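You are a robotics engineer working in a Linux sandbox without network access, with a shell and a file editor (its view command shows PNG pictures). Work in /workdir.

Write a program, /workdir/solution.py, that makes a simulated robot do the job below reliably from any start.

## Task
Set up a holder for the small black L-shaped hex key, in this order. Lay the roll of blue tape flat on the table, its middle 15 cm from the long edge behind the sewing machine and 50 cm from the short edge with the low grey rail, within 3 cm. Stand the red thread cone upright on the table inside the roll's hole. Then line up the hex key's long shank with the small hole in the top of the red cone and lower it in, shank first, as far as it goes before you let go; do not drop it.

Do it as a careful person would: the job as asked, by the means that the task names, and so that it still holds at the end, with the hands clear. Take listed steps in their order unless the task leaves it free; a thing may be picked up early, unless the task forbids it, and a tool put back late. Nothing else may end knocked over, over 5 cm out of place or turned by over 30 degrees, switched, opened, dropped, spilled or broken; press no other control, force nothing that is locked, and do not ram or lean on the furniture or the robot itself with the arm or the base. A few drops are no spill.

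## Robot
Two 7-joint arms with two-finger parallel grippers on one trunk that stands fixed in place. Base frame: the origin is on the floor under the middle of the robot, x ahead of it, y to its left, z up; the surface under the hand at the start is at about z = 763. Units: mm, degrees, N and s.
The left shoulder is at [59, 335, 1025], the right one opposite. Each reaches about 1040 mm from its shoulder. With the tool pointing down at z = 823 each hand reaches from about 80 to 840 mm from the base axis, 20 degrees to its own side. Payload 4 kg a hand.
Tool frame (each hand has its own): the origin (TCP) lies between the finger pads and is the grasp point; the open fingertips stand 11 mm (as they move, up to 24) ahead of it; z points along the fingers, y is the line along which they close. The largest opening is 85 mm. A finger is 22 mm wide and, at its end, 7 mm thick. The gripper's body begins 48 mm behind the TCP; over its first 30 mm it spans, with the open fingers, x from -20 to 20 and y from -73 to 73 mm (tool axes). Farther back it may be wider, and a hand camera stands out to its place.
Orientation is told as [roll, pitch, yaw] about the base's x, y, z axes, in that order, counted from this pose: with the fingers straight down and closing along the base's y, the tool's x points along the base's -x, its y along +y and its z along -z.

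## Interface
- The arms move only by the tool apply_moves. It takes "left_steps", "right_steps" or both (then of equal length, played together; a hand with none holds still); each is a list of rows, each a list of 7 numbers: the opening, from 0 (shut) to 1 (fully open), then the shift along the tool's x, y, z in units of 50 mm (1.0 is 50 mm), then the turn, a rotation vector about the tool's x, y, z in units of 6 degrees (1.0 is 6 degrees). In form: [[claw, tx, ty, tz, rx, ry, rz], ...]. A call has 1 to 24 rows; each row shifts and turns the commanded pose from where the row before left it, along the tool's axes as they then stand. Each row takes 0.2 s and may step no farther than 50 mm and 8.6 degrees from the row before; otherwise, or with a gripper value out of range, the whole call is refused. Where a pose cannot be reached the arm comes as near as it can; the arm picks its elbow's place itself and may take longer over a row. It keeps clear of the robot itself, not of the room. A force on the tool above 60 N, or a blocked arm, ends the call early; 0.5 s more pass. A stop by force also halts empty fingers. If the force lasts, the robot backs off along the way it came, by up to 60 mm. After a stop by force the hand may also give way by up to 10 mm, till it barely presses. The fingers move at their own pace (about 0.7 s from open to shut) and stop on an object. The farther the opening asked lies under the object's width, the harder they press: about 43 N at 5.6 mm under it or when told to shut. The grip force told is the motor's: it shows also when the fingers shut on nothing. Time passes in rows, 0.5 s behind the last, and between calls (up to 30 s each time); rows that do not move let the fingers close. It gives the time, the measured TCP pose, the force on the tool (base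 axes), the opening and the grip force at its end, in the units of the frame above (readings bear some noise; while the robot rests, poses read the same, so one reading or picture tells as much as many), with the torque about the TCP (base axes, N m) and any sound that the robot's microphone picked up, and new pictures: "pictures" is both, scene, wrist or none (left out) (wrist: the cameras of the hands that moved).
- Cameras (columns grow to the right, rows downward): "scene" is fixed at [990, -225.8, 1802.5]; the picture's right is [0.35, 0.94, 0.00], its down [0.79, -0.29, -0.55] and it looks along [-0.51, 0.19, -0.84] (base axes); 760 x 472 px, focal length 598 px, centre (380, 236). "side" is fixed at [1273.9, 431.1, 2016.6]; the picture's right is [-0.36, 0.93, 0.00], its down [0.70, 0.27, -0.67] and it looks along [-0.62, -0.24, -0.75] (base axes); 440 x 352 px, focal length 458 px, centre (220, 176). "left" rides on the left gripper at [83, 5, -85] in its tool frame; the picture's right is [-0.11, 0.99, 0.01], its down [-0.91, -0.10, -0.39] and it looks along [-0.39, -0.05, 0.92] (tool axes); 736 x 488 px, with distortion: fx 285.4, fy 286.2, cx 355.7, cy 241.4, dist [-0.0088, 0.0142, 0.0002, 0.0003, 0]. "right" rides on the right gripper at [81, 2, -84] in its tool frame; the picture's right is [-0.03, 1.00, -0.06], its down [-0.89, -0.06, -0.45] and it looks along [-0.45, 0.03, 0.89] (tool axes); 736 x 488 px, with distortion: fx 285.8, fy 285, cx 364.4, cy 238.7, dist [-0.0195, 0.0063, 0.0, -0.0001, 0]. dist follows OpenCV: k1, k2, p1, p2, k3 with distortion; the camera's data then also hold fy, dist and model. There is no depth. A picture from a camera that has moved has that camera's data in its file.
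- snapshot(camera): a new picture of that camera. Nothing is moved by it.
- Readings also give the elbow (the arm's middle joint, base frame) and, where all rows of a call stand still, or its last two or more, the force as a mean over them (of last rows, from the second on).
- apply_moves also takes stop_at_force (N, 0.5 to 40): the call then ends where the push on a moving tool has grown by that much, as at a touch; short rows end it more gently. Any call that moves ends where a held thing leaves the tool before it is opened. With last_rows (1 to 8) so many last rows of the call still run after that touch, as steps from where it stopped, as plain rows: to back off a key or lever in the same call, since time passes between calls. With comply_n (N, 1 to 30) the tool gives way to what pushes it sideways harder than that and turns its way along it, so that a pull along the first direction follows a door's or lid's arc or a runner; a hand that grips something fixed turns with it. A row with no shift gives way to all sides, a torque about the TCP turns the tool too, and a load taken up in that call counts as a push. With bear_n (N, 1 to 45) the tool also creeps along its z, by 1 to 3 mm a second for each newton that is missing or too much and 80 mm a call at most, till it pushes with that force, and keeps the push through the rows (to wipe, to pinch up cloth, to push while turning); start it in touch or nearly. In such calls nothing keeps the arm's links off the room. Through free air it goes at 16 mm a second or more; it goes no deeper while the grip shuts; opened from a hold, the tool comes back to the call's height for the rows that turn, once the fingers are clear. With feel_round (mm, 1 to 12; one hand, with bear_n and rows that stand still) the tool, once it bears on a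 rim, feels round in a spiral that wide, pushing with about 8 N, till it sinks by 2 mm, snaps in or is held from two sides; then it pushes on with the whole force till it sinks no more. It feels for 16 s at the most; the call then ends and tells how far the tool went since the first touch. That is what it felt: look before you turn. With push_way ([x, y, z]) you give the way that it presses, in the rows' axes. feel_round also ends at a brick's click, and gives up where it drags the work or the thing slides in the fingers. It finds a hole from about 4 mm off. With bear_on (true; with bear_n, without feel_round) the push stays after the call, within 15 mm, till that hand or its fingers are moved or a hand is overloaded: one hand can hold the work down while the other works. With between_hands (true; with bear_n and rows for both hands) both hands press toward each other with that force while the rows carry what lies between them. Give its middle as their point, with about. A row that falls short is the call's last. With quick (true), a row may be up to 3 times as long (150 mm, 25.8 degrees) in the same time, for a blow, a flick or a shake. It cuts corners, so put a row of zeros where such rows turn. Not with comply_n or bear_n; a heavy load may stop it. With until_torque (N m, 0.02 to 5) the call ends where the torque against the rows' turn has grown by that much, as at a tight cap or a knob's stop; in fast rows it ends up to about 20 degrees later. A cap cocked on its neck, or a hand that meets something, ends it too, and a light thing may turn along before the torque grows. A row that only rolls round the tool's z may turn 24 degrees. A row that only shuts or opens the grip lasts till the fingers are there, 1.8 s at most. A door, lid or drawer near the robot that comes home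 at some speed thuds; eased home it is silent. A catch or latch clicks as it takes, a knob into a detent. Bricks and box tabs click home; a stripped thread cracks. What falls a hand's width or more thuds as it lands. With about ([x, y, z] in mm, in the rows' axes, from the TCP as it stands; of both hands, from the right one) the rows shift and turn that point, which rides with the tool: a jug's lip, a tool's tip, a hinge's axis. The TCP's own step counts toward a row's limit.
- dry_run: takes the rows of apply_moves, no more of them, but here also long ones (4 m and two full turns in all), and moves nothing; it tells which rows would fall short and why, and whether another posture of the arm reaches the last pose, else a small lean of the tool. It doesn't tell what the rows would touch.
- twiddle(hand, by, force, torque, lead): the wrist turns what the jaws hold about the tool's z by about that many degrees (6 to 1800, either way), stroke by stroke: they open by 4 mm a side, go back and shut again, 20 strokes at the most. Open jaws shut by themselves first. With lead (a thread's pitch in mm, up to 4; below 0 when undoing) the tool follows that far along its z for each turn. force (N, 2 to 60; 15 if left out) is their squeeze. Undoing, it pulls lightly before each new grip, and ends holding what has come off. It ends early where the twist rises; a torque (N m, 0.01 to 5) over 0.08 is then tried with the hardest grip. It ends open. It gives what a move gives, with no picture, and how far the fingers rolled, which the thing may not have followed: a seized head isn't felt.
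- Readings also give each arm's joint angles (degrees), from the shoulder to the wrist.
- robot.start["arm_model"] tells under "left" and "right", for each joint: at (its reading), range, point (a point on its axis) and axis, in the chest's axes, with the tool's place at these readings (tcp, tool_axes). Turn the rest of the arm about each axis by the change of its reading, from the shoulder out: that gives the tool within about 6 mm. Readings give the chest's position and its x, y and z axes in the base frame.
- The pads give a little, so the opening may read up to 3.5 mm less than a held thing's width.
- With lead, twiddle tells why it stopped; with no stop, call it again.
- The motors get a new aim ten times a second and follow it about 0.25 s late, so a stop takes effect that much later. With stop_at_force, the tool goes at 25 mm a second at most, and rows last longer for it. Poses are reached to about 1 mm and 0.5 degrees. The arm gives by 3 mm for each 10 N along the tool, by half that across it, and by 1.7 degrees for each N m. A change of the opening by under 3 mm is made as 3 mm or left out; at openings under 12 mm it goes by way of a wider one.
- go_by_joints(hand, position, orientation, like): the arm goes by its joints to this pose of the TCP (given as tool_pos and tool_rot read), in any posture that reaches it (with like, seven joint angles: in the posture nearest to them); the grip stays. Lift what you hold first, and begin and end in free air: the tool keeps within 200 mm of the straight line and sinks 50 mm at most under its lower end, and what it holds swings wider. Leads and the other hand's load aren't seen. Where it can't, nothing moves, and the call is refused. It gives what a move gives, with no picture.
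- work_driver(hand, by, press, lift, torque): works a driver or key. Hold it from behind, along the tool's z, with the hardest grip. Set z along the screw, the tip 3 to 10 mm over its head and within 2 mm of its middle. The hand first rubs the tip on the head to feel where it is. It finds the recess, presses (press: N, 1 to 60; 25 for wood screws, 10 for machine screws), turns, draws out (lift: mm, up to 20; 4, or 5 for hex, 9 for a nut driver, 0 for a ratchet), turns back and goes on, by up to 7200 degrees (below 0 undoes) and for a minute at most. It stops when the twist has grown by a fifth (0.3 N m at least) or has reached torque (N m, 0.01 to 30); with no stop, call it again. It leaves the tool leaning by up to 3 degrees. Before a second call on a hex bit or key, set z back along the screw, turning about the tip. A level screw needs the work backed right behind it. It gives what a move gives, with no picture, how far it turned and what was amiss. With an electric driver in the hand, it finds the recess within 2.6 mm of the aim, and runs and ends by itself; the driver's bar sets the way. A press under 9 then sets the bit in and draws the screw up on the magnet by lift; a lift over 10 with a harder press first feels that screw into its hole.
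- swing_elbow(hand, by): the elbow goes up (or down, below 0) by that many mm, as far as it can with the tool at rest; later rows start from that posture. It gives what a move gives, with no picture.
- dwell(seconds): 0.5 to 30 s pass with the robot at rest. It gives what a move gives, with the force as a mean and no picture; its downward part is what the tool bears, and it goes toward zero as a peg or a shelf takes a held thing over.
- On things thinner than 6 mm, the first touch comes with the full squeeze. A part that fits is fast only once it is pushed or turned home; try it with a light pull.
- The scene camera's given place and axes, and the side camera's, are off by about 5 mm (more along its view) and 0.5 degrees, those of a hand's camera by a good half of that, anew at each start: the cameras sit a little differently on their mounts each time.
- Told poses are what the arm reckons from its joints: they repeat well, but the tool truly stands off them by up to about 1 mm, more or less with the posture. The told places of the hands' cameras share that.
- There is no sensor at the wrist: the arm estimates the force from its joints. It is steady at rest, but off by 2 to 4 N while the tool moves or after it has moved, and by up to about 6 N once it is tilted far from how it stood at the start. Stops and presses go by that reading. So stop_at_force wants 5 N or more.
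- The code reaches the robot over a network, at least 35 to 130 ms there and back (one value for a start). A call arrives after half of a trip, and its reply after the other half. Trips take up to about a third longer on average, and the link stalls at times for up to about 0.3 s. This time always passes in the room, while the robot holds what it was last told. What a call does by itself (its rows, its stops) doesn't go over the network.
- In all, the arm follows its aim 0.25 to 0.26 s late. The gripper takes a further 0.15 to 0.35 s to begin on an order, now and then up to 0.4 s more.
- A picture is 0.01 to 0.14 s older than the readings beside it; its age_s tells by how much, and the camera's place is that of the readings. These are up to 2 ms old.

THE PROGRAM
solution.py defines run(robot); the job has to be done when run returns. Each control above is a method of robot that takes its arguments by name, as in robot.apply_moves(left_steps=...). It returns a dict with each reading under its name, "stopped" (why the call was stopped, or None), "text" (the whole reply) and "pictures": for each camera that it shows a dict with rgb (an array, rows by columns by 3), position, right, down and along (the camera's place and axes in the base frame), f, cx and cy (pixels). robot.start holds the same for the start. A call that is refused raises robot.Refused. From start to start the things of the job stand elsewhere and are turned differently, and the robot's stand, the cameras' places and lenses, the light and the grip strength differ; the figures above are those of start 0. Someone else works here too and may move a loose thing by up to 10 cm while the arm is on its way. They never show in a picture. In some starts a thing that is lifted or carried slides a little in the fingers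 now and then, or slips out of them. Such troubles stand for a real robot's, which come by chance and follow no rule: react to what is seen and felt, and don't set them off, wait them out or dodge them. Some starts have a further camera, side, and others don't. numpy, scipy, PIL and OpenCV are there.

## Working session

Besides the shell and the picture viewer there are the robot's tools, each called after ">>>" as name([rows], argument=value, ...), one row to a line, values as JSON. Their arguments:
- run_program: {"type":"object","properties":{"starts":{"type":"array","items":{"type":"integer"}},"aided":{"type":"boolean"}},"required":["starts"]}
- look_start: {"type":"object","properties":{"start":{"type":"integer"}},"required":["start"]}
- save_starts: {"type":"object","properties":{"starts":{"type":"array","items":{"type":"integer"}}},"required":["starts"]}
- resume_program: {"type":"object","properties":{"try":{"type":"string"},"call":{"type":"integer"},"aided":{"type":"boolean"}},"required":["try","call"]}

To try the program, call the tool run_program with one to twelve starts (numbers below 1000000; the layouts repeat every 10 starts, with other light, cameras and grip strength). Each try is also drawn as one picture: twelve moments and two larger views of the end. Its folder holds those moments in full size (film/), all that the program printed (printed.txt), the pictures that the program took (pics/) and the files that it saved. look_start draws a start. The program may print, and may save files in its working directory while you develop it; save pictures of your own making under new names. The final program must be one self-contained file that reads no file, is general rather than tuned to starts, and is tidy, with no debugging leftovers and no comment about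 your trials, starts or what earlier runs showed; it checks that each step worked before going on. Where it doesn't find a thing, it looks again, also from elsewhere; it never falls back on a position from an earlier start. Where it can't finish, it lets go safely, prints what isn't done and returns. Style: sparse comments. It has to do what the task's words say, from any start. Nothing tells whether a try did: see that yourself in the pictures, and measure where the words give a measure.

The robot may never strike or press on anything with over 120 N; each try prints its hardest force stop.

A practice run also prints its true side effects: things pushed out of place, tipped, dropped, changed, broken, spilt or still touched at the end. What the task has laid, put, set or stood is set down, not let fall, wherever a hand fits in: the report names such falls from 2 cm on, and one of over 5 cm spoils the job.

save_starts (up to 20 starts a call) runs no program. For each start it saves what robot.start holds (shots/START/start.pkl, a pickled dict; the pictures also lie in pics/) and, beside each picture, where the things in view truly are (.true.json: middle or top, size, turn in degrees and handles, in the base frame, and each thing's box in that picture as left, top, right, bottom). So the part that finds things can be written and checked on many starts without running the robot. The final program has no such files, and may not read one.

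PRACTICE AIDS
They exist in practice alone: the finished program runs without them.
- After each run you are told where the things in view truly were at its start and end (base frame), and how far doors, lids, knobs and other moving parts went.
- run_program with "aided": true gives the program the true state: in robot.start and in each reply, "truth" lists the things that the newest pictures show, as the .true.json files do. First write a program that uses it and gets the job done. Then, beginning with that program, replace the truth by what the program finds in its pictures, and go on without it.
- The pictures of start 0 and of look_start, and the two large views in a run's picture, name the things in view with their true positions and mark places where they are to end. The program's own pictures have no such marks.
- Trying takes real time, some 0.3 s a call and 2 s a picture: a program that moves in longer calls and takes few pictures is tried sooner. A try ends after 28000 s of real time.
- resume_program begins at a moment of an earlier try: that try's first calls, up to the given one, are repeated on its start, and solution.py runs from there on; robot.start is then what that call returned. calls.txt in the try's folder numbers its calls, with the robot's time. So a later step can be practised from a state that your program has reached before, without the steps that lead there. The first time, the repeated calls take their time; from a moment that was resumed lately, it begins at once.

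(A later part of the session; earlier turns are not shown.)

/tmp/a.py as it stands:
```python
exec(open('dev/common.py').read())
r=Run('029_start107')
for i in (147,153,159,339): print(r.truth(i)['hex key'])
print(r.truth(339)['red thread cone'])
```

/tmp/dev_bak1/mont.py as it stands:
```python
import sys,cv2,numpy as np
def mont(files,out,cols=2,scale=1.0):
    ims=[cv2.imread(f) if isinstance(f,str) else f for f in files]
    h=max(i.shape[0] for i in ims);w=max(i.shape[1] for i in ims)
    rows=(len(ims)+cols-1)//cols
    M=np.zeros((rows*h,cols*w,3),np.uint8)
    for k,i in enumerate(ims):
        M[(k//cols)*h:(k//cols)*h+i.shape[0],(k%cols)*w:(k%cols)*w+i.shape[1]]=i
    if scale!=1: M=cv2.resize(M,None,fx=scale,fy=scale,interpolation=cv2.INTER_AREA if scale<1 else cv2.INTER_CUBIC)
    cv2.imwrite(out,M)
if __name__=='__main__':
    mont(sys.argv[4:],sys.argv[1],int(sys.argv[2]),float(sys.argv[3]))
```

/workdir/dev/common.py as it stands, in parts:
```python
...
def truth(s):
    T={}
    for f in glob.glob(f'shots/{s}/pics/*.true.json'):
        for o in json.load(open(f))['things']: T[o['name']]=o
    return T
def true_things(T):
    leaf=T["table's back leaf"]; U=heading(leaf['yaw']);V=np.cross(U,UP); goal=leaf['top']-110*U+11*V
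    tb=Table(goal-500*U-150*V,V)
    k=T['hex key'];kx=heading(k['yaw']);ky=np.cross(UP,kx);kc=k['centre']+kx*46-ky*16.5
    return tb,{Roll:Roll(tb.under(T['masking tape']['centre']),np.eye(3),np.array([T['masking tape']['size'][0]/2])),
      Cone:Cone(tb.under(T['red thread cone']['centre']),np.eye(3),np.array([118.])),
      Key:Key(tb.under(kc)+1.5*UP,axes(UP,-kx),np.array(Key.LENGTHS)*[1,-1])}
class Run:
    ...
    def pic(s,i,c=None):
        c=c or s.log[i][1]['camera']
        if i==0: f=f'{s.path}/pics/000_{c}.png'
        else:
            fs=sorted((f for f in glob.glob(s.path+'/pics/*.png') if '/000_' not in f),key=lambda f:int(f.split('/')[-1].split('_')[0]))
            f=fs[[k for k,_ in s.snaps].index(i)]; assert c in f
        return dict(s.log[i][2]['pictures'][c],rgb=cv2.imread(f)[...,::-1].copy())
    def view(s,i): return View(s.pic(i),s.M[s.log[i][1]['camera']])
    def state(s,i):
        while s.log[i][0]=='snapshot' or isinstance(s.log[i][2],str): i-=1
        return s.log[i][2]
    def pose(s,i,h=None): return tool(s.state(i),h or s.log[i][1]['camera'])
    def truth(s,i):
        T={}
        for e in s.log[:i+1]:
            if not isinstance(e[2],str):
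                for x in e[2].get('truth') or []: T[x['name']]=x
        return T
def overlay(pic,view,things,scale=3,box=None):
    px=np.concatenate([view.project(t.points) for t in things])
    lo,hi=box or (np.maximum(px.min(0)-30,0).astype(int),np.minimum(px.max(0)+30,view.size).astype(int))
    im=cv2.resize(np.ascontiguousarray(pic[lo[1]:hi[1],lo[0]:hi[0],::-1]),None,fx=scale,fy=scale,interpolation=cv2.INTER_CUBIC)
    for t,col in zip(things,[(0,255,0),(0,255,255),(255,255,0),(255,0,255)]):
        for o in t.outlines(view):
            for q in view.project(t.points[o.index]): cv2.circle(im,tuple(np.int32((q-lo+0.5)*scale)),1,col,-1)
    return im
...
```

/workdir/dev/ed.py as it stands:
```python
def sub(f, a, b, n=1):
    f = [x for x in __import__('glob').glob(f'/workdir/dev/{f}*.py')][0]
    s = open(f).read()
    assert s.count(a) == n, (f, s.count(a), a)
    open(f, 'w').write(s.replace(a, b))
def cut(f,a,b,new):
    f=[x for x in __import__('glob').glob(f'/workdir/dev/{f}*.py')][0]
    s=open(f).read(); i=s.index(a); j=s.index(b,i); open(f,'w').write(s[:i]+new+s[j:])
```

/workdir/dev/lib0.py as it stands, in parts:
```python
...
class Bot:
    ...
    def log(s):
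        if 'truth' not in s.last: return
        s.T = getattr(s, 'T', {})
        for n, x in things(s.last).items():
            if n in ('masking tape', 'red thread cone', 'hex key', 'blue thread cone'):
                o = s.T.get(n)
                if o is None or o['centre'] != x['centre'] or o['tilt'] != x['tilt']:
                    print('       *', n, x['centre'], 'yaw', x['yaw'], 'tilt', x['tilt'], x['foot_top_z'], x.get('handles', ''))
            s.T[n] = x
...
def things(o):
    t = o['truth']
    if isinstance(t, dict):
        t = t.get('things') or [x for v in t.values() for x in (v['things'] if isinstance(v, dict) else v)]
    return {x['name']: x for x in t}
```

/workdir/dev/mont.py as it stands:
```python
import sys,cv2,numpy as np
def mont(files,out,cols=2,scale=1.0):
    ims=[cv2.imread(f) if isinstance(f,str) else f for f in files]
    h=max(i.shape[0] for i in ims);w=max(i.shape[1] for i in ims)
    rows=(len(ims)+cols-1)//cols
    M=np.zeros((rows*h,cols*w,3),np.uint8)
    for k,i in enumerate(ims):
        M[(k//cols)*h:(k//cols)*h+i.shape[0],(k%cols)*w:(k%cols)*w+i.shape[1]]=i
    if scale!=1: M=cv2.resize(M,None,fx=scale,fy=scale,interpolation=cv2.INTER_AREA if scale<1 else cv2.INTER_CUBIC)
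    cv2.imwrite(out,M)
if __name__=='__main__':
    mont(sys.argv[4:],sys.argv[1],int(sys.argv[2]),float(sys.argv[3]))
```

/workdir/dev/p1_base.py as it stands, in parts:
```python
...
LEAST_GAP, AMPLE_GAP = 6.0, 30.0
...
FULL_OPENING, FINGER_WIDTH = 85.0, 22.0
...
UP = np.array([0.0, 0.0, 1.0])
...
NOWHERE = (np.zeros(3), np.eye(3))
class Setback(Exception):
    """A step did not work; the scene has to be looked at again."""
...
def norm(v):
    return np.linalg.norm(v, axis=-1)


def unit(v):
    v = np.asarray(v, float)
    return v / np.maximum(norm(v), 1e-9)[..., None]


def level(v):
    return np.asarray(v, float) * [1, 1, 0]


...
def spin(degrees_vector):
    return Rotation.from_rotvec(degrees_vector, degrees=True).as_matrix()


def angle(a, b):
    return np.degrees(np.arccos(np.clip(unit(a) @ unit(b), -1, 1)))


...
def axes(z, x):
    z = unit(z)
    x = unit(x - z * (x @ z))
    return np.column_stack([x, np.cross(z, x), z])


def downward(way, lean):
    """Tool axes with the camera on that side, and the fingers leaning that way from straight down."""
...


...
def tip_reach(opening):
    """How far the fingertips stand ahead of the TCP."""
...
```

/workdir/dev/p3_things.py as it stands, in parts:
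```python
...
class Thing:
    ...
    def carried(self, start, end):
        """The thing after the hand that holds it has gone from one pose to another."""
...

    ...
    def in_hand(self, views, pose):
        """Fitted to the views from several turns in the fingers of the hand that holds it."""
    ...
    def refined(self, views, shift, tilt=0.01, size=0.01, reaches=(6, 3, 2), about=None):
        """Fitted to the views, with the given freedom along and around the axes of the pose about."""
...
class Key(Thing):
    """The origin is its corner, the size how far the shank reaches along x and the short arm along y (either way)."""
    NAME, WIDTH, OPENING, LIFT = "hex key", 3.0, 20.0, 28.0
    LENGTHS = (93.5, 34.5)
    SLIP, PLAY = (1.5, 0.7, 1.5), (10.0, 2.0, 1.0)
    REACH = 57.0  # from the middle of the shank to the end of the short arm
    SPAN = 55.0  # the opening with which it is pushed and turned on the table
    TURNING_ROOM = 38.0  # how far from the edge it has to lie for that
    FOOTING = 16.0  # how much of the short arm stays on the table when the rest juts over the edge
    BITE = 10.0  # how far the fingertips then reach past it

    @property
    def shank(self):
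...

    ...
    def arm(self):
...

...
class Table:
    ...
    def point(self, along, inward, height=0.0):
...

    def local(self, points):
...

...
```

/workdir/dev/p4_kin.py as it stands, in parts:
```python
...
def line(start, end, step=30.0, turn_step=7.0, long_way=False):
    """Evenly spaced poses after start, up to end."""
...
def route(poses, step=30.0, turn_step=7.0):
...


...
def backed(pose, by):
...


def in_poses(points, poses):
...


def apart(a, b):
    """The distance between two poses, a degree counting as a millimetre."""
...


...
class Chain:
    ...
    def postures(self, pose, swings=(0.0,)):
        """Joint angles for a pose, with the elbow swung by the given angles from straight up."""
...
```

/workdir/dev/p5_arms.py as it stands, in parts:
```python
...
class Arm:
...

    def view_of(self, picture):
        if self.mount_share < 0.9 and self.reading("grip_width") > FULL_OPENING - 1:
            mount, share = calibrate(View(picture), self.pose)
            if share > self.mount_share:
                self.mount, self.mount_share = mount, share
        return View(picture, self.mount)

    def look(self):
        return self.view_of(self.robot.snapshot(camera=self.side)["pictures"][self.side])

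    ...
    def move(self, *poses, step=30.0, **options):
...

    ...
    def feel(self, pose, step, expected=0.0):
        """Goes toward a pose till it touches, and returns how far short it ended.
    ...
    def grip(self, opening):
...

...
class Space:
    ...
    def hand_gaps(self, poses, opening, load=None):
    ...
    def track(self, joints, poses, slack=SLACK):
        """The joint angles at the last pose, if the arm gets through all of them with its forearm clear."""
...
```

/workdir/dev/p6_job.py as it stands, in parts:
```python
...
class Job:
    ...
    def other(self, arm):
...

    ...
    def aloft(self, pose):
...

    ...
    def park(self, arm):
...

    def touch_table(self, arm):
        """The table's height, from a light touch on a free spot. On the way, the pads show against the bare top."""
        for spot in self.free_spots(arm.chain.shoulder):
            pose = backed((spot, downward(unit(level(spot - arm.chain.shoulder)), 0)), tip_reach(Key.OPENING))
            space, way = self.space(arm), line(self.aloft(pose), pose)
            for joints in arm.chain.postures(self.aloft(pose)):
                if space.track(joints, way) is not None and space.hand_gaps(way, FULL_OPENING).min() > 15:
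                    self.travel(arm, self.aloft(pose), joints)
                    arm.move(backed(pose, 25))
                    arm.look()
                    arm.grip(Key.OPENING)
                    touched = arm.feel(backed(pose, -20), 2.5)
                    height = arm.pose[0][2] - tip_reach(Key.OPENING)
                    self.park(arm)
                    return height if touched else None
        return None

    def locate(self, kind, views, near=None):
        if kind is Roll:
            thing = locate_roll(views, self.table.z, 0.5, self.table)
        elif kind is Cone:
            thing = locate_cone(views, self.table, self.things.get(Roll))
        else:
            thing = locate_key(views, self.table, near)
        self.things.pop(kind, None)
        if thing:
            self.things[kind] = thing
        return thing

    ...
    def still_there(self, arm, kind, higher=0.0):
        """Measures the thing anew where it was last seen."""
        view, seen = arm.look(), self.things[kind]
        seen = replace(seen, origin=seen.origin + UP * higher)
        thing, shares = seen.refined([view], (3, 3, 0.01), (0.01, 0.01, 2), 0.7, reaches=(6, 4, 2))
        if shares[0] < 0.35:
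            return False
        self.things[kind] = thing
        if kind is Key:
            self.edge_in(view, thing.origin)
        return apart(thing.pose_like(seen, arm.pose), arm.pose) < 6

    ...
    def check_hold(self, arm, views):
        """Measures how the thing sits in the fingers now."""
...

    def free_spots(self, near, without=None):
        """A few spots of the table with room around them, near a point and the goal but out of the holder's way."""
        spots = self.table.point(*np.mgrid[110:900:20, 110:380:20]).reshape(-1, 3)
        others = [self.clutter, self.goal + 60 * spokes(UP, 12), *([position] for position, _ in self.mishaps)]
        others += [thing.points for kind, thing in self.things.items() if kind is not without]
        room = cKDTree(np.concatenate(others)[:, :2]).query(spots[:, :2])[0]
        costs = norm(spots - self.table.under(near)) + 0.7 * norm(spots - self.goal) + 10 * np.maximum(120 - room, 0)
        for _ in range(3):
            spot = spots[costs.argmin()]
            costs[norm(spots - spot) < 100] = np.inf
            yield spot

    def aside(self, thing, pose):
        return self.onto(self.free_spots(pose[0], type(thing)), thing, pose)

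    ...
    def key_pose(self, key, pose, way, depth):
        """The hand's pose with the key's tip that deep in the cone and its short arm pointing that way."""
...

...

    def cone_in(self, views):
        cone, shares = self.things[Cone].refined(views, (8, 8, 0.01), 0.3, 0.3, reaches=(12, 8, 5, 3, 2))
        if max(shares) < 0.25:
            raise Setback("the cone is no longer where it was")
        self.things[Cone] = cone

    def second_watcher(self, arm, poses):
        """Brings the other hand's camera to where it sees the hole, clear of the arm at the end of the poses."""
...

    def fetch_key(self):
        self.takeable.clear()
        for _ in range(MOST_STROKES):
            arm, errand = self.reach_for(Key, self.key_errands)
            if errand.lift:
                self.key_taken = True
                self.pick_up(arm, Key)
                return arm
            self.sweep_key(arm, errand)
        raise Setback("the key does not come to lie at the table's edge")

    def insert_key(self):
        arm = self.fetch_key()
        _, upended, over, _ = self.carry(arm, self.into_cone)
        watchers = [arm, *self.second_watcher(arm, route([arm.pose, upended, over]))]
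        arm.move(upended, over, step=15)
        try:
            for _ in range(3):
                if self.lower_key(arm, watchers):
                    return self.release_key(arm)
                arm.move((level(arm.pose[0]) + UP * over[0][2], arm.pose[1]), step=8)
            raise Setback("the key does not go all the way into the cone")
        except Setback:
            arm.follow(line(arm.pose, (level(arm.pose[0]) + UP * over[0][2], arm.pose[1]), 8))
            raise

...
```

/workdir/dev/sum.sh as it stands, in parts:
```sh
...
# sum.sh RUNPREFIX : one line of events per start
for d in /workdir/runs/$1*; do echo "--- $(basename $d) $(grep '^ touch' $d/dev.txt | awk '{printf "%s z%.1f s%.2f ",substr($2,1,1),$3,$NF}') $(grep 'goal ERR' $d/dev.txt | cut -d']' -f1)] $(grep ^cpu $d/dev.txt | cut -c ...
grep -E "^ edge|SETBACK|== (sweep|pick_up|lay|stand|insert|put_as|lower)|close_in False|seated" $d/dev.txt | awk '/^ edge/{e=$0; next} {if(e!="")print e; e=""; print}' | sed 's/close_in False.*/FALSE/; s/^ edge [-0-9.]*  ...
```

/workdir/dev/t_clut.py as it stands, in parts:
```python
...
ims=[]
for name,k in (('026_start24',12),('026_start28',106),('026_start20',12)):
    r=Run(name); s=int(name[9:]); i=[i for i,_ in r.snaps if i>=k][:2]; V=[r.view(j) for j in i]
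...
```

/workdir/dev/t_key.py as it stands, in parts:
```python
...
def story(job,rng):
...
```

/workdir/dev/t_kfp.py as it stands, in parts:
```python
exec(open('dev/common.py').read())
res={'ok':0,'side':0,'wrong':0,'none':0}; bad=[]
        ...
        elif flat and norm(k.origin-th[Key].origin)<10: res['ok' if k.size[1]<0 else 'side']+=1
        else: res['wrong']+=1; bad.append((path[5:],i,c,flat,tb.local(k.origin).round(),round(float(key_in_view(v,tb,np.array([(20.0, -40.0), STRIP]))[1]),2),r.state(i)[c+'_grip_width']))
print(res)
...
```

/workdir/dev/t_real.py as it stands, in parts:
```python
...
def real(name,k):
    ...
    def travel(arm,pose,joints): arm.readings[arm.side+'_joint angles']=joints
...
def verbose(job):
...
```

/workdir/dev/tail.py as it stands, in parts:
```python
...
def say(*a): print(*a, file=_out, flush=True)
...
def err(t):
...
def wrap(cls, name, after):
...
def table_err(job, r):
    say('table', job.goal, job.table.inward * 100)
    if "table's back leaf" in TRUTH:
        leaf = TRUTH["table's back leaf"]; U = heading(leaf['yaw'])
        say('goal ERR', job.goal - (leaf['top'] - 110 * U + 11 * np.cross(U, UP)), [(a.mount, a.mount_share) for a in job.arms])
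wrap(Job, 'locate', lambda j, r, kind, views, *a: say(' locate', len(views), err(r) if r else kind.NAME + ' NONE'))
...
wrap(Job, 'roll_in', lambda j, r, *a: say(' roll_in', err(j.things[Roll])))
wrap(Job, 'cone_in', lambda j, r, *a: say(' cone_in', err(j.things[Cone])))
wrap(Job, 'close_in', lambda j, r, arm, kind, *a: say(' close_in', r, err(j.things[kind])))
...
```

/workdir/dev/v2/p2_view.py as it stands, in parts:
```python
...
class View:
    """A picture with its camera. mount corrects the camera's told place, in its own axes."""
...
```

```bash
cd /workdir && cat > dev/t_ins.py <<'E'
exec(open('dev/common.py').read())
import re
def aligned(view, thing):
    seen,sh=thing.refined([view],3,reaches=(10,6,3,2)); v=copy(view); v.place=view.place+thing.origin-seen.origin; return v
def cone_fit(cone,vs): return cone.refined(vs,(8,8,0.01),0.3,0.3,reaches=(12,8,5,3,2))
E={}
for path in sorted(glob.glob('runs/02[0-9]_start*')+glob.glob('runs/03[0-9]_start*')):
    txt=open(path+'/dev.txt').read()
    if '== lower_key' not in txt or 'goal ERR' not in txt: continue
    r=Run(path)
    ms=re.findall(r'array\(\[([^]]*)\]',[l for l in txt.split('\n') if l.startswith('goal ERR')][0])
    r.M={h:np.array(eval(m)) for h,m in zip(('right','left'),ms)}
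    load=None; n=0
    for k,(i,c) in enumerate(r.snaps):
        T=r.truth(i); key=T.get('hex key'); w=r.state(i)[c+'_grip_width']
        if not key or not 2<w<4.5: continue
        tb,th=true_things(T); pose=r.pose(i)
        if key['tilt']<5 and r.state(r.snaps[k-1][0])[c+'_grip_width']>10 and r.snaps[k-1][1]==c:
            j=r.snaps[k-1][0]; k0=true_things(r.truth(j))[1][Key]
            k0,s0=k0.refined([r.view(j)],(3,3,0.01),(0.01,0.01,2),0.7,reaches=(8,6,4,2))
            held,s=k0.carried(r.pose(j+1,c),pose).in_hand([r.view(i)],pose); load=held.carried(pose,NOWHERE); n=0
        elif load and abs(key['tilt']-90)<10 and key['foot_top_z'][0]>tb.z+122 and n<2 and r.snaps[k+1][0]==i+1:
            n+=1
            vs=[r.view(i),r.view(i+1)]; held=load.carried(NOWHERE,pose)
            c0=cone_fit(replace(th[Cone],roll=th[Roll]),vs[1:])[0]
            out={}
            own,so=held.in_hand(vs[:1],pose)
            out['cur']=(held.in_hand(vs,pose)[0],*cone_fit(c0,vs))
            out['blind']=(held,c0,[1])
            out['own']=(own,*cone_fit(c0,vs[:1]))
            out['own+h']=(own,c0,[1])
            va=aligned(vs[1],own)
            out['al']=(own,*cone_fit(c0,[va]))
            out['al2']=(own,*cone_fit(c0,[vs[0],va]))
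            out['al3']=(own.in_hand([vs[0],va],pose)[0],*cone_fit(c0,[vs[0],va]))
            nrm=unit(level(held.axis)); way=unit(level(held.arm))
            tip=np.array(key['handles'][0])-37*np.sin(np.radians(key['tilt']-90))*nrm+37*(own.shank@way)*way
            true=level(tip-th[Cone].origin)
            ang=angle(level(held.origin-vs[0].place),level(held.origin-vs[1].place))
            line_=f'{path[5:]:13s}{i:4d} ang{ang:4.0f} '
            for name,(kk,cc,sh) in out.items():
                e=level(kk.tip-cc.top)-true; E.setdefault(name,[]).append((norm(e),max(sh))); line_+=f' {name} {norm(e):4.1f}'
            if max(v[-1][0] for v in E.values())>5: print(line_,'%.2f'%so[0])
for k,v in E.items(): v=np.array(v); print(k,len(v),'rms %.1f max %.1f'%(np.sqrt((v[:,0]**2).mean()),v[:,0].max()),'min share %.2f'%v[:,1].min())
E
OMP_NUM_THREADS=1 python dev/t_ins.py
```

```text
021_start4    125 ang 146  cur  0.6 blind  5.3 own  0.7 own+h  4.9 al  1.9 al2  0.4 al3  0.6 0.78
026_start26   171 ang 148  cur 14.4 blind  5.4 own  1.1 own+h  5.9 al  4.6 al2  1.2 al3  1.2 0.97
026_start26   174 ang 146  cur 14.0 blind  5.6 own  1.9 own+h  6.0 al  6.5 al2  1.9 al3  2.0 0.97
028_start24   202 ang  69  cur  2.1 blind  1.0 own 11.7 own+h 10.6 al 13.5 al2 11.6 al3 16.4 0.58
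029_start107  152 ang 156  cur 10.2 blind  1.5 own  1.2 own+h  2.8 al  1.2 al2  0.7 al3  0.8 0.97
029_start107  155 ang 154  cur 11.2 blind  1.9 own  2.7 own+h  2.4 al  0.7 al2  1.4 al3  1.4 1.00
029_start107  234 ang 155  cur 10.1 blind  2.7 own  1.7 own+h  2.7 al  0.1 al2  1.3 al3  1.2 1.00
029_start107  237 ang 154  cur  9.8 blind  2.5 own  1.4 own+h  3.0 al  1.4 al2  0.4 al3  0.4 1.00
029_start107  335 ang 126  cur  5.1 blind  2.3 own  1.8 own+h  2.8 al  0.3 al2  1.3 al3  1.4 0.97
029_start111  112 ang  95  cur  6.0 blind  2.3 own  0.6 own+h  2.8 al  1.5 al2  0.8 al3  0.3 1.00
029_start114  213 ang 174  cur  6.7 blind  2.4 own  6.8 own+h  3.6 al  3.5 al2  6.7 al3  6.7 0.97
cur 46 rms 4.9 max 14.4 min share 0.28
blind 46 rms 2.7 max 5.6 min share 1.00
own 46 rms 2.7 max 11.7 min share 0.00
own+h 46 rms 3.2 max 10.6 min share 1.00
al 46 rms 2.8 max 13.5 min share 0.50
al2 46 rms 2.5 max 11.6 min share 0.48
al3 46 rms 3.0 max 16.4 min share 0.48
```

```bash
cd /workdir && python - <<'E'
s=open('dev/t_ins.py').read()
s=s.replace("            if max(v[-1]","""            if so[0]<0.75 or E['own'][-1][0]>3.5:
                print('   ',path[5:],i,'own share %.2f'%so[0],'own err %.1f blind %.1f'%(E['own'][-1][0],E['blind'][-1][0]),(own.origin-held.origin)@pose[1],Rotation.from_matrix(own.axes@held.axes.T).as_rotvec(degrees=True)@pose[1])
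                if n==1: IM.append(overlay(r.pic(i)['rgb'],vs[0],[own,held],1,((0,120),(736,420))))
            if 0 and max(v[-1]""").replace("E={}","E={}; IM=[]")+"\nmont(IM,'/tmp/m.png',2,1)\n"
open('/tmp/a.py','w').write(s)
E
OMP_NUM_THREADS=1 python /tmp/a.py | head -20
```

```text
    020_start4 95 own share 0.47 own err 3.9 blind 2.8 [-0.03  0.78  0.19] [ 0.05  0.13 -0.39]
    020_start4 98 own share 0.47 own err 3.8 blind 2.4 [0.1  0.74 0.39] [ 0.24  0.32 -0.35]
    028_start24 202 own share 0.58 own err 11.7 blind 1.0 [ 1.95 -2.13 -0.09] [4.94 1.42 3.82]
    028_start24 205 own share 0.56 own err 2.3 blind 1.7 [0.01 0.14 1.72] [ 1.58  1.14 -0.56]
    029_start105 129 own share 0.44 own err 2.2 blind 1.9 [ 0.37  0.43 -0.39] [-0.68 -0.64 -0.09]
    029_start105 132 own share 0.44 own err 1.8 blind 1.6 [ 0.13  0.38 -0.46] [-0.61 -0.48 -0.07]
    029_start114 213 own share 0.97 own err 6.8 blind 2.4 [ 0.35  0.22 -2.23] [-1.66  1.39 -0.82]
cur 46 rms 4.9 max 14.4 min share 0.28
blind 46 rms 2.7 max 5.6 min share 1.00
own 46 rms 2.7 max 11.7 min share 0.00
own+h 46 rms 3.2 max 10.6 min share 1.00
al 46 rms 2.8 max 13.5 min share 0.50
al2 46 rms 2.5 max 11.6 min share 0.48
al3 46 rms 3.0 max 16.4 min share 0.48
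```

View /tmp/m.png

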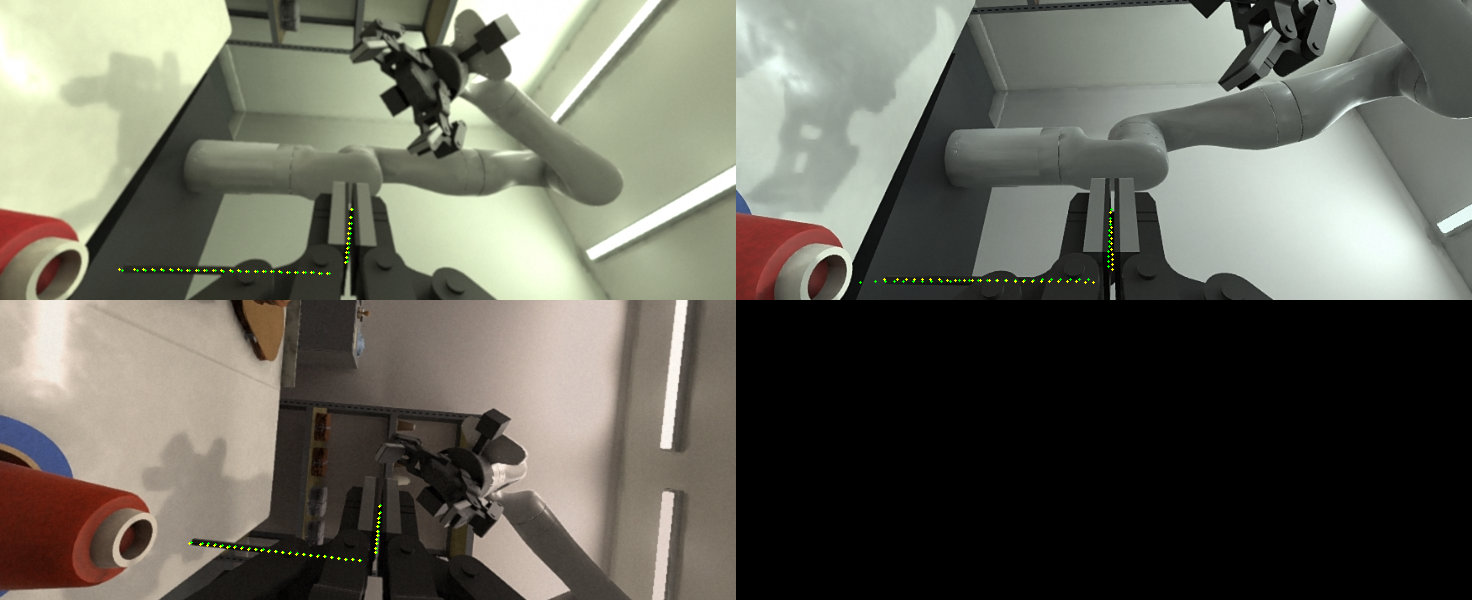

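```bash
cd /workdir && python - <<'E'
s=open('dev/t_ins.py').read()
i=s.index("            out['own+h']"); j=s.index("            nrm=")
s=s[:i]+"""            c1,s1=cone_fit(c0,vs[:1])
            if s1[0]<0.15: c1=c0; print('nohole',path,i,s1)
            va=aligned(vs[1],c1)
            out['ca']=(held.in_hand([vs[0],va],pose)[0],c1,s1)
            out['blindown']=(held,c1,s1)
            for w in (0.3,0.05):
                ws=[copy(vs[0]),copy(va)]; ws[0].weight=w*0.3; ws[1].weight=w
                out['ca%.2f'%w]=(held.in_hand(ws,pose)[0],c1,s1)
                out['t%.2f'%w]=(held.refined(ws,held.SLIP,(3,2,1),reaches=(12,8,5,3,2),about=backed(pose,-15))[0],c1,s1)
"""+s[j:]
open('dev/t_ins.py','w').write(s)
E
OMP_NUM_THREADS=1 python dev/t_ins.py
```

```text
020_start4     95 ang 101  cur  1.0 blind  2.8 own  3.9 ca  0.6 blindown  4.4 ca0.30  0.2 t0.30  0.3 ca0.05 18.7 t0.05  4.6 0.47
020_start4     98 ang 100  cur  0.6 blind  2.4 own  3.8 ca  0.7 blindown  4.2 ca0.30  0.6 t0.30  0.5 ca0.05 17.8 t0.05  4.2 0.47
021_start4    125 ang 146  cur  0.6 blind  5.3 own  0.7 ca  0.8 blindown  1.7 ca0.30  1.5 t0.30  1.3 ca0.05  1.0 t0.05  1.1 0.78
nohole runs/026_start21 204 [np.float64(0.11904761904761904)]
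nohole runs/026_start22 136 [np.float64(0.0)]
026_start26   171 ang 148  cur 14.4 blind  5.4 own  1.1 ca  1.2 blindown  2.8 ca0.30  1.5 t0.30  1.5 ca0.05  1.9 t0.05  2.0 0.97
026_start26   174 ang 146  cur 14.0 blind  5.6 own  1.9 ca  1.9 blindown  3.9 ca0.30  1.0 t0.30  1.8 ca0.05  2.0 t0.05  2.2 0.97
nohole runs/026_start28 207 [np.float64(0.0)]
nohole runs/026_start28 210 [np.float64(0.07142857142857142)]
nohole runs/028_start21 154 [np.float64(0.09523809523809523)]
028_start24   202 ang  69  cur  2.1 blind  1.0 own 11.7 ca  2.1 blindown  1.3 ca0.30  2.2 t0.30  2.2 ca0.05  1.7 t0.05  1.7 0.58
nohole runs/028_start28 149 [np.float64(0.08333333333333333)]
029_start107  152 ang 156  cur 10.2 blind  1.5 own  1.2 ca  0.7 blindown  2.5 ca0.30  1.3 t0.30  1.2 ca0.05  1.2 t0.05  1.4 0.97
029_start107  155 ang 154  cur 11.2 blind  1.9 own  2.7 ca  2.1 blindown  3.1 ca0.30  0.6 t0.30  0.3 ca0.05  0.8 t0.05  2.4 1.00
029_start107  234 ang 155  cur 10.1 blind  2.7 own  1.7 ca  1.5 blindown  1.7 ca0.30  0.2 t0.30  0.2 ca0.05  0.1 t0.05  0.5 1.00
029_start107  237 ang 154  cur  9.8 blind  2.5 own  1.4 ca  1.1 blindown  2.0 ca0.30  1.1 t0.30  0.9 ca0.05  0.8 t0.05  0.7 1.00
029_start107  335 ang 126  cur  5.1 blind  2.3 own  1.8 ca  0.9 blindown  2.2 ca0.30  0.7 t0.30  0.7 ca0.05  0.4 t0.05  0.6 0.97
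nohole runs/029_start109 154 [np.float64(0.14285714285714285)]
029_start111  112 ang  95  cur  6.0 blind  2.3 own  0.6 ca  0.5 blindown  1.1 ca0.30  0.7 t0.30  0.7 ca0.05  1.0 t0.05  0.7 1.00
029_start114  213 ang 174  cur  6.7 blind  2.4 own  6.8 ca  6.8 blindown  1.6 ca0.30  1.4 t0.30  2.0 ca0.05  1.7 t0.05  1.6 0.97
cur 46 rms 4.9 max 14.4 min share 0.28
blind 46 rms 2.7 max 5.6 min share 1.00
own 46 rms 2.7 max 11.7 min share 0.00
ca 46 rms 1.9 max 6.8 min share 0.00
blindown 46 rms 2.5 max 4.4 min share 0.00
ca0.30 46 rms 1.0 max 2.9 min share 0.00
t0.30 46 rms 1.1 max 2.8 min share 0.00
ca0.05 46 rms 4.0 max 18.7 min share 0.00
t0.05 46 rms 1.6 max 4.6 min share 0.00
```

```bash
cd /workdir && cat > /tmp/e.py <<'E'
exec(open('dev/ed.py').read())
cut('p6', "    def cone_in(self, views):", "    def fetch_key(self):", '''    def cone_in(self, view, least_share):
        cone, shares = self.things[Cone].refined([view], (8, 8, 0.01), 0.3, 0.3, reaches=(12, 8, 5, 3, 2))
        if shares[0] < least_share:
            raise Setback("the cone is no longer where it was")
        return cone

    def bring_watcher(self, arm, poses):
        """Brings the other hand's camera to where it sees the hole, clear of the arm at the end of the poses."""
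        watcher, top = self.other(arm), self.things[Cone].top
        sight = unit(level(top - in_poses(arm.eye, poses)[-1]))
        places = [top + 200 * spin(UP * turn) @ sight + 240 * UP for turn in (45, -45, 20, -20, 70, -70)]
        joints = (arm.chain.track(arm.joints, poses, 0.0) or [arm.joints])[-1]
        viewpoint = self.viewpoint(watcher, top + 20 * UP, places, joints)
        if not viewpoint:
            return None
        self.travel(watcher, *viewpoint)
        self.things[Cone] = self.cone_in(watcher.look(), 0.4)
        return watcher

    def watch_key(self, arm, watcher):
        """Measures the hole and the held key. The arms reckon a little differently; the cone ties their views."""
        views = [arm.look(weight=0.1)]
        with suppress(Setback):
            self.things[Cone] = self.cone_in(views[0], 0.15)
        if watcher:
            views.append(watcher.look(weight=0.3))
            views[1].place += self.things[Cone].top - self.cone_in(views[1], 0.3).top
        self.check_hold(arm, views)
        return arm.held

    def lower_key(self, arm, watcher):
        """Lines the shank up with the hole and lowers it; True once the short arm rests on the rim."""
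        length = arm.load.size[0]
        for depth in (-12, 25, length - 15):
            for _ in range(4):
                key = self.watch_key(arm, watcher)
                way, now = unit(level(key.arm)), (self.things[Cone].top - key.tip)[2]
                lined_up = self.key_pose(key, arm.pose, way, now)
                if apart(arm.pose, lined_up) < 3:
                    break
                if arm.feel(lined_up, 4):
                    return False
            if arm.feel(self.key_pose(key, arm.pose, way, depth), 5 if now > 0 else 3):
                return False
        return 0 < arm.feel(self.key_pose(arm.held, arm.pose, way, length + 5), 1.2, 10) < 13

''')
sub('p6', "watchers = [arm, *self.second_watcher(arm, route([arm.pose, upended, over]))]", "watcher = self.bring_watcher(arm, route([arm.pose, upended, over]))")
sub('p6', "self.lower_key(arm, watchers)", "self.lower_key(arm, watcher)")
sub('p6', """        if shares[0] < 0.35:
            raise Setback(f"the {name} does not sit""", """        if max(shares) < 0.35:
            raise Setback(f"the {name} does not sit""")
sub('p5', """    def view_of(self, picture):""", """    def view_of(self, picture, weight=1.0):""")
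sub('p5', """        return View(picture, self.mount)

    def look(self):
        return self.view_of(self.robot.snapshot(camera=self.side)["pictures"][self.side])""", """        return View(picture, self.mount, weight)

    def look(self, weight=1.0):
        return self.view_of(self.robot.snapshot(camera=self.side)["pictures"][self.side], weight)""")
sub('p3', "(1.5, 0.7, 1.5), (10.0, 2.0, 1.0)", "(1.5, 0.7, 1.5), (6.0, 2.0, 1.0)")
sub('tail', "wrap(Job, 'cone_in', lambda j, r, *a: say(' cone_in', err(j.things[Cone])))", "wrap(Job, 'cone_in', lambda j, r, v, least: say(' cone_in', least, err(r)))")
E
python /tmp/e.py; cat dev/t_real.py; head -12 runs/029_start111/dev.txt | cut -c1-150
```

```text
src=open('dev/t_why.py').read(); exec(src[:src.index("if __name__=='__main__':\n  for a")])
def real(name,k):
    r=Run(name); s=int(name[9:]); rb=R(); rb.start=dict(r.log[0][2],pictures={h:r.pic(0,h) for h in ('left','right')}); job=Job(rb)
    job.table,_=true_things(truth(s%10)); i=[i for i,_ in r.snaps if i>=k][:2]; V=[r.view(j) for j in i]
    T=r.truth(0)
    if "table's back leaf" in T: job.table,_=true_things({**truth(s%10),**T})
    def travel(arm,pose,joints): arm.readings[arm.side+'_joint angles']=joints
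    job.travel=travel
    for a,v in zip(job.arms,V): a.look=lambda v=v: v
    job.survey(); return job
def verbose(job):
    pl=Job.plan; tb=job.table
    def plan(job,t,e,**sl):
        p=pl(job,t,e,**sl)
        if not p and e.grasps(t):
            to=''
            if not e.lift:
                (x,y),=e.endings(t,e.grasps(t)[0][1]); k=t.carried(x,y); to='->(%.0f,%.0f,%.0f)'%(*tb.local(k.foot)[:2],turn_between(k.arm,-tb.inward))
            print('   ','(%.0f,%.0f,%.0f)'%(*tb.local(t.foot)[:2],turn_between(t.arm,-tb.inward)),to,why(job,t,e),flush=True)
        return p
    Job.plan=plan
if __name__=='__main__':
    job=real(sys.argv[1],int(sys.argv[2])); verbose(job); print(story(job,np.random.default_rng(0)))
== survey
   #1 go_by right t 5.9 [ 393.1 -296.6 1077.5] F [0.6, -2.7, -3.0] w 85.1 0.1 q [-26. -18.  -1. 131. -47.  49.  64.] dq 2 
   #2 go_by left t 13.7 [ 781.8  182.9 1088.7] F [-3.5, 0.5, -1.3] w 85.1 0.1 q [  6.  46.  -1.  36. -13.  75.   9.] dq 1 
 locate 2 roll at [704.4 -32.1 761.6] size [58.8] tilt 0.0  ERR [-1.6  0.9 -3.4] true tilt 0 size 117.0
 locate 2 red cone at [802.1 216.6 806.8] size [118.] tilt 0.0  ERR [-0.9 -0.4 -4.2] true tilt 0 size 68.0
 locate 2 hex key at [ 414.1 -146.2  749.1] size [ 94.  -34.5] tilt 90.0  ERR [ 1.1  0.8 -3.9] true tilt 0 size 95.0
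   #5 go_by right t 18.6 [ 360.4 -293.8  977.2] F [0.4, 0.5, -1.5] w 85.1 0.1 q [ -0.   4.  -8. 116.   1.  60.  -0.] dq 8 
   #6 apply right t 20.7 [ 358.4 -293.7  796.4] F [-0.9, 0.5, -0.2] w 85.1 0.1 q [  3.  27.  -5. 132.   6.  21.  -6.]  
   #8 apply right t 22.6 [ 358.4 -293.7  796.7] F [-0.8, 0.2, 0.3] w 19.6 0.1 q [  3.  27.  -5. 132.   6.  21.  -6.]  
   #9 apply right t 25.4 [ 359.4 -293.7  775.8] F [-0.7, 0.8, -0.9] w 19.6 0.1 q [  4.  31.  -4. 133.   7.  17.  -7.]  stopped in row 11 (right hand):
   #10 apply right t 26.5 [ 359.5 -293.6  775.8] F [-0.5, 0.8, -1.3] w 19.6 0.1 q [  4.  31.  -4. 133.   7.  17.  -7.]  stopped in row 3 (right hand):
 feel short 24.5
```

```bash
cd /workdir && cat > /tmp/e.py <<'E'
exec(open('dev/ed.py').read())
sub('p6', "def free_spots(self, near, without=None):", "def free_spots(self, near, count, without=None):")
sub('p6', '"""A few spots of the table', '"""Spots of the table')
sub('p6', """        for _ in range(3):
            spot = spots""", """        for _ in range(count):
            spot = spots""")
sub('p6', "self.free_spots(pose[0], type(thing))", "self.free_spots(pose[0], 3, type(thing))")
sub('p6', "self.free_spots(arm.chain.shoulder)", "self.free_spots(arm.chain.shoulder, 15)")
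E
python /tmp/e.py; cat > /tmp/a.py <<'E'
src=open('dev/t_real.py').read(); exec(src[:src.rindex("if __name__")])
for name in ('029_start111','028_start21'):
  job=real(name,3); arm=job.arms[1]
  for spot in job.free_spots(arm.chain.shoulder,15):
    pose = backed((spot, downward(unit(level(spot - arm.chain.shoulder)), 0)), tip_reach(Key.OPENING))
    space, way = job.space(arm), line(job.aloft(pose), pose)
    P=arm.chain.postures(job.aloft(pose))
    print(job.table.local(spot)[:2], round(norm(level(spot-arm.chain.shoulder))), len(P), [space.track(j,way) is not None for j in P], space.hand_gaps(way,85).min().round())
E
OMP_NUM_THREADS=1 python /tmp/a.py | head -15
```

```text
[330. 210.] 758 0 [] 12.0
[130. 110.] 690 0 [] -78.0
[230. 210.] 766 0 [] 17.0
[710. 210.] 845 0 [] 156.0
[350. 110.] 658 1 [True] 45.0
[650. 310.] 913 0 [] 52.0
[550. 350.] 923 0 [] 9.0
[110. 210.] 791 0 [] -63.0
[770. 290.] 943 0 [] 77.0
[670. 110.] 737 0 [] 23.0
[430. 270.] 823 0 [] 1.0
[870. 350.] 1044 0 [] 19.0
[790. 150.] 832 0 [] 4.0
[530. 150.] 724 0 [] -0.0
[230. 310.] 865 0 [] -19.0
```

```bash
cd /workdir && cat > /tmp/e.py <<'E'
exec(open('dev/ed.py').read())
sub('p6', "def free_spots(self, near, count, without=None):", "def free_spots(self, near, without):")
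sub('p6', '"""Spots of the table', '"""A few spots of the table')
sub('p6', """        for _ in range(count):
            spot = spots""", """        for _ in range(3):
            spot = spots""")
sub('p6', "self.free_spots(pose[0], 3, type(thing))", "self.free_spots(pose[0], type(thing))")
cut('p6', "    def touch_table(self, arm):", "    def locate(self, kind", '''    def touch_table(self, arm):
        """The table's height, from a light touch on a free spot. On the way, the pads show against the bare top."""
        space, spots = self.space(arm), self.table.point(*np.mgrid[150:900:30, 100:220:40]).reshape(-1, 3)
        for spot in sorted(spots, key=lambda spot: norm(spot - arm.chain.shoulder) + 0.3 * norm(spot - self.goal)):
            pose = backed((spot, downward(unit(level(spot - arm.chain.shoulder)), 0)), tip_reach(Key.OPENING))
            way = line(self.aloft(pose), pose)
            for joints in arm.chain.postures(self.aloft(pose)):
                if space.hand_gaps(way, FULL_OPENING).min() > AMPLE_GAP - 1 and space.track(joints, way) is not None:
                    self.travel(arm, self.aloft(pose), joints)
                    arm.move(backed(pose, 25))
                    arm.look()
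                    arm.grip(Key.OPENING)
                    touched = arm.feel(backed(pose, -20), 2.5)
                    height = arm.pose[0][2] - tip_reach(Key.OPENING)
                    self.park(arm)
                    return height if touched else None
        return None

''')
E
python /tmp/e.py; cat > /tmp/a.py <<'E'
src=open('dev/t_real.py').read(); exec(src[:src.rindex("if __name__")])
for name in ('029_start111','028_start21','026_start20','026_start22','029_start103','029_start114','029_start105','026_start26','029_start107','028_start28','029_start109'):
  job=real(name,3); out=[]
  for arm in job.arms:
    def tr(arm,pose,j): out.append((arm.side,job.table.local(pose[0])[:2].round(),j.round()[[3,5]])); raise KeyError
    job.travel=tr
    try: job.touch_table(arm); out.append('NONE')
    except KeyError: pass
  print(name,out)
E
OMP_NUM_THREADS=1 python /tmp/a.py; grep -A28 -m1 -B3 "close_in False" runs/029_start103/dev.txt | grep -v "^   #" | cut -c1-150; grep -E "^ (close_in|locate 1)|== sweep" runs/029_start114/dev.txt | head -30 | cut -c1-110
```

```text
029_start111 [('right', array([150., 100.]), array([111.,  61.])), ('left', array([390., 100.]), array([34., 92.]))]
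028_start21 [('right', array([150., 100.]), array([111.,  61.])), ('left', array([420., 100.]), array([33., 93.]))]
026_start20 [('right', array([360., 100.]), array([107.,  64.])), ('left', array([540., 140.]), array([86., 70.]))]
026_start22 [('right', array([240., 100.]), array([119.,  62.])), ('left', array([630., 100.]), array([112.,  62.]))]
029_start103 [('right', array([360., 100.]), array([60., 80.])), ('left', array([750., 100.]), array([75., 74.]))]
029_start114 [('right', array([330., 100.]), array([121.,  62.])), ('left', array([750., 100.]), array([113.,  62.]))]
029_start105 [('right', array([270., 100.]), array([107.,  64.])), ('left', array([690., 100.]), array([105.,  64.]))]
026_start26 [('right', array([330., 100.]), array([119.,  61.])), ('left', array([690., 100.]), array([112.,  62.]))]
029_start107 [('right', array([390., 100.]), array([99., 65.])), ('left', array([780., 100.]), array([115.,  62.]))]
028_start28 [('right', array([210., 100.]), array([119.,  61.])), ('left', array([480., 100.]), array([88., 68.]))]
029_start109 [('right', array([330., 100.]), array([109.,  62.])), ('left', array([630., 100.]), array([103.,  63.]))]
 locate 1 roll at [732.7 196.3 771.1] size [54.4] tilt 0.0  ERR [-0.3 -0.7  1.1] true tilt 0 size 109.0
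 close_in False roll at [732.7 196.3 771.1] size [54.4] tilt 0.0  ERR [58.7  9.3  1.1] true tilt 0 size 109.0
 locate 1 roll at [649.1 181.1 771.1] size [54.6] tilt 0.0  ERR [ 0.1 -0.9  1.1] true tilt 0 size 109.0
 close_in False roll at [649.1 181.1 771.1] size [54.6] tilt 0.0  ERR [ 0.1 -0.9  1.1] true tilt 0 size 109.0
 locate 1 roll at [648.5 180.7 771.1] size [54.4] tilt 0.0  ERR [-0.5 -1.3  1.1] true tilt 0 size 109.0
 feel short 0.0
 close_in True roll at [649.9 179.9 771. ] size [53.9] tilt 0.0  ERR [ 0.9 -2.1  1. ] true tilt 0 size 109.0
== pick_up
 hold roll at [648.9 179.2 788.5] size [53.9] tilt 0.8  ERR [ 0.9 -1.8 -0.5] true tilt 0 size 109.0 shares ['0.76'] moved [-1.1  1.5  0.6] [ 0.3 -0.8 
== set_down
 hold roll at [633.9  39.3 788.6] size [53.9] tilt 0.2  ERR [ 0.9 -1.7 -0.4] true tilt 1 size 109.0 shares ['0.77'] moved [ 0.1 -0.3  0.3] [ 0.1  0.1 
 feel short 8.7
== survey
 locate 1 hex key at [ 467.8 -275.9  758.8] size [ 93.5 -34.5] tilt 90.0  ERR [-0.2  1.1 -1.2] true tilt 0 siz
 close_in True hex key at [ 467.7 -278.1  760.9] size [ 93.3 -34.5] tilt 90.0  ERR [-0.3 -1.1  0.9] true tilt 
== sweep_key
 locate 1 hex key at [ 366.  -355.6  758.8] size [ 93.2 -34.4] tilt 90.0  ERR [-0.   0.4 -1.2] true tilt 0 siz
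 locate 1 hex key at [ 365.8 -355.8  758.8] size [ 93.5 -34.2] tilt 90.0  ERR [-0.2  0.2 -1.2] true tilt 0 siz
 close_in True hex key at [ 365.  -357.8  760.7] size [ 93.5 -34.5] tilt 90.0  ERR [-1.  -1.8  0.7] true tilt 
== sweep_key
 locate 1 hex key at [ 450.8 -280.5  758.8] size [ 93.3 -34.3] tilt 90.0  ERR [-0.2 -0.5 -1.2] true tilt 0 siz
 locate 1 hex key at [ 450.6 -280.3  758.8] size [ 93.2 -34.2] tilt 90.0  ERR [-0.4 -0.3 -1.2] true tilt 0 siz
 close_in True hex key at [ 449.8 -280.4  760.7] size [ 93.7 -33.6] tilt 90.0  ERR [-1.2 -0.4  0.7] true tilt 
== sweep_key
 locate 1 hex key at [ 446.7 -266.1  758.8] size [ 93.1 -34.1] tilt 90.0  ERR [-0.3 -0.1 -1.2] true tilt 0 siz
 locate 1 hex key at [ 447.  -266.9  758.8] size [ 92.8 -34.5] tilt 90.0  ERR [ 0.  -0.9 -1.2] true tilt 0 siz
 close_in True hex key at [ 445.  -268.4  760.1] size [ 92.6 -34.2] tilt 90.0  ERR [-2.  -2.4  0.1] true tilt 
== sweep_key
 locate 1 hex key at [ 255.  -248.6  758.8] size [ 92.9 -34.4] tilt 90.0  ERR [-0.  -0.6 -1.2] true tilt 0 siz
 locate 1 hex key at [ 254.8 -248.3  758.8] size [ 92.6 -33.7] tilt 90.0  ERR [-0.2 -0.3 -1.2] true tilt 0 siz
 close_in True hex key at [ 253.5 -249.   760. ] size [ 92.4 -33.1] tilt 90.0  ERR [-1.5 -1.   0. ] true tilt 
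== sweep_key
 locate 1 hex key at [ 270.5 -237.2  758.8] size [ 92.5 -33.6] tilt 90.0  ERR [-0.5 -0.2 -1.2] true tilt 0 siz
 locate 1 hex key at [ 270.4 -236.2  758.8] size [ 92.4 -33.6] tilt 90.0  ERR [-0.6  0.8 -1.2] true tilt 0 siz
 close_in True hex key at [ 268.7 -234.7  759.9] size [ 91.3 -33.2] tilt 90.0  ERR [-2.3  2.3 -0.1] true tilt 
== sweep_key
 locate 1 hex key at [ 271.7 -220.6  758.8] size [ 92.5 -33.9] tilt 90.0  ERR [-1.3  0.4 -1.2] true tilt 0 siz
 locate 1 hex key at [ 272.7 -221.1  758.8] size [ 92.6 -34.8] tilt 90.0  ERR [-0.3 -0.1 -1.2] true tilt 0 siz
 close_in True hex key at [ 269.8 -222.   760.2] size [ 91.8 -34.6] tilt 90.0  ERR [-3.2 -1.   0.2] true tilt 
== sweep_key
 locate 1 hex key at [ 257.  -242.   758.8] size [ 92.8 -34.5] tilt 90.0  ERR [-0.  -0.  -1.2] true tilt 0 siz
 locate 1 hex key at [ 257.4 -241.7  758.8] size [ 93.  -34.9] tilt 90.0  ERR [ 0.4  0.3 -1.2] true tilt 0 siz
 close_in True hex key at [ 259.1 -246.   759.9] size [ 93.  -34.9] tilt 90.0  ERR [ 2.1 -4.  -0.1] true tilt 
```

```bash
cd /workdir && cat dev/t_why.py | head -50; cat > /tmp/a.py <<'E'
src=open('dev/t_real.py').read(); exec(src[:src.rindex("if __name__")])
job=real('029_start114',24); verbose(job); print(story(job,np.random.default_rng(0)))
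E
OMP_NUM_THREADS=1 python /tmp/a.py | tail -32 | cut -c1-200
```

```text
src=open('dev/t_key.py').read(); exec(src[:src.index("if __name__")])
from collections import Counter
def why(job,thing,errand):
    out=[]
    for arm in job.arms:
        space=job.space(arm,type(thing),job.rests[job.other(arm)][1])
        for cost,grasp in errand.grasps(thing):
            t=arm.side[0]+':'
            if not arm.chain.postures(grasp,SWINGS[:5]): out.append(t+'reach'); continue
            gap=space.hand_gaps([backed(grasp,b) for b in (0,30,60,100)],errand.opening).min()
            if gap<=LEAST_GAP: out.append(t+'gap%.0f'%gap); continue
            entry,lifted,load=job.aloft(grasp),shifted(grasp,UP*errand.lift),thing.carried(grasp,NOWHERE)
            P=arm.chain.postures(entry,SWINGS)
            P1=[q for q in P if arm.chain.track(q,route([entry,grasp,lifted]),8) is not None]
            P2=[x for x in (space.track(q,route([entry,grasp,lifted])) for q in P) if x is not None]
            W=list(islice((space.ways if errand.lift else space.sweeps)(lifted,load,errand.endings(thing,grasp)),8))
            k=sum(arm.chain.track(q,w+route(e),8) is not None for w,e in W for q in P2)
            ok=sum(space.track(q,w+route(e)) is not None for w,e in W for q in P2)
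            out.append(t+'P%d/%d/%d W%d kin%d ok%d'%(len(P),len(P1),len(P2),len(W),k,ok))
    return ' | '.join(out)
if __name__=='__main__':
  for a in sys.argv[1:]:
    s=abs(int(a)); job=prep(s); tb=job.table
    if a[0]=='-': job.things[Key]=replace(job.things[Key],size=job.things[Key].size*[1,-1])
    pl=job.plan
    def plan(t,e,**sl):
        p=pl(t,e,**sl)
        if not p and e.grasps(t):
            to=''
            if not e.lift:
                (x,y),=e.endings(t,e.grasps(t)[0][1]); k=t.carried(x,y); to='->(%.0f,%.0f,%.0f)'%(*tb.local(k.foot)[:2],turn_between(k.arm,-tb.inward))
            print('   ',a,'(%.0f,%.0f,%.0f)'%(*tb.local(t.foot)[:2],turn_between(t.arm,-tb.inward)),to,why(job,t,e),flush=True)
        return p
    job.plan=plan
    print(story(job,np.random.default_rng(s)))
    (324,278,-1) ->(320,50,-1) r:P12/11/11 W1 kin0 ok0 | r:gap-30 | l:reach | l:reach
    (324,278,-40) ->(324,278,-1) r:gap1 | r:gap1 | l:reach | l:reach
    (323,278,-2) ->(320,50,-1) r:P11/11/11 W1 kin0 ok0 | r:gap-30 | l:reach | l:reach
    (240,16,0)  r:reach | r:reach | l:P13/13/7 W8 kin7 ok0 | l:gap-1
(324,278,-40) tight r (323,278,-2) r (320,91,-2) l (317,15,1) READY l TAKE 7s
```

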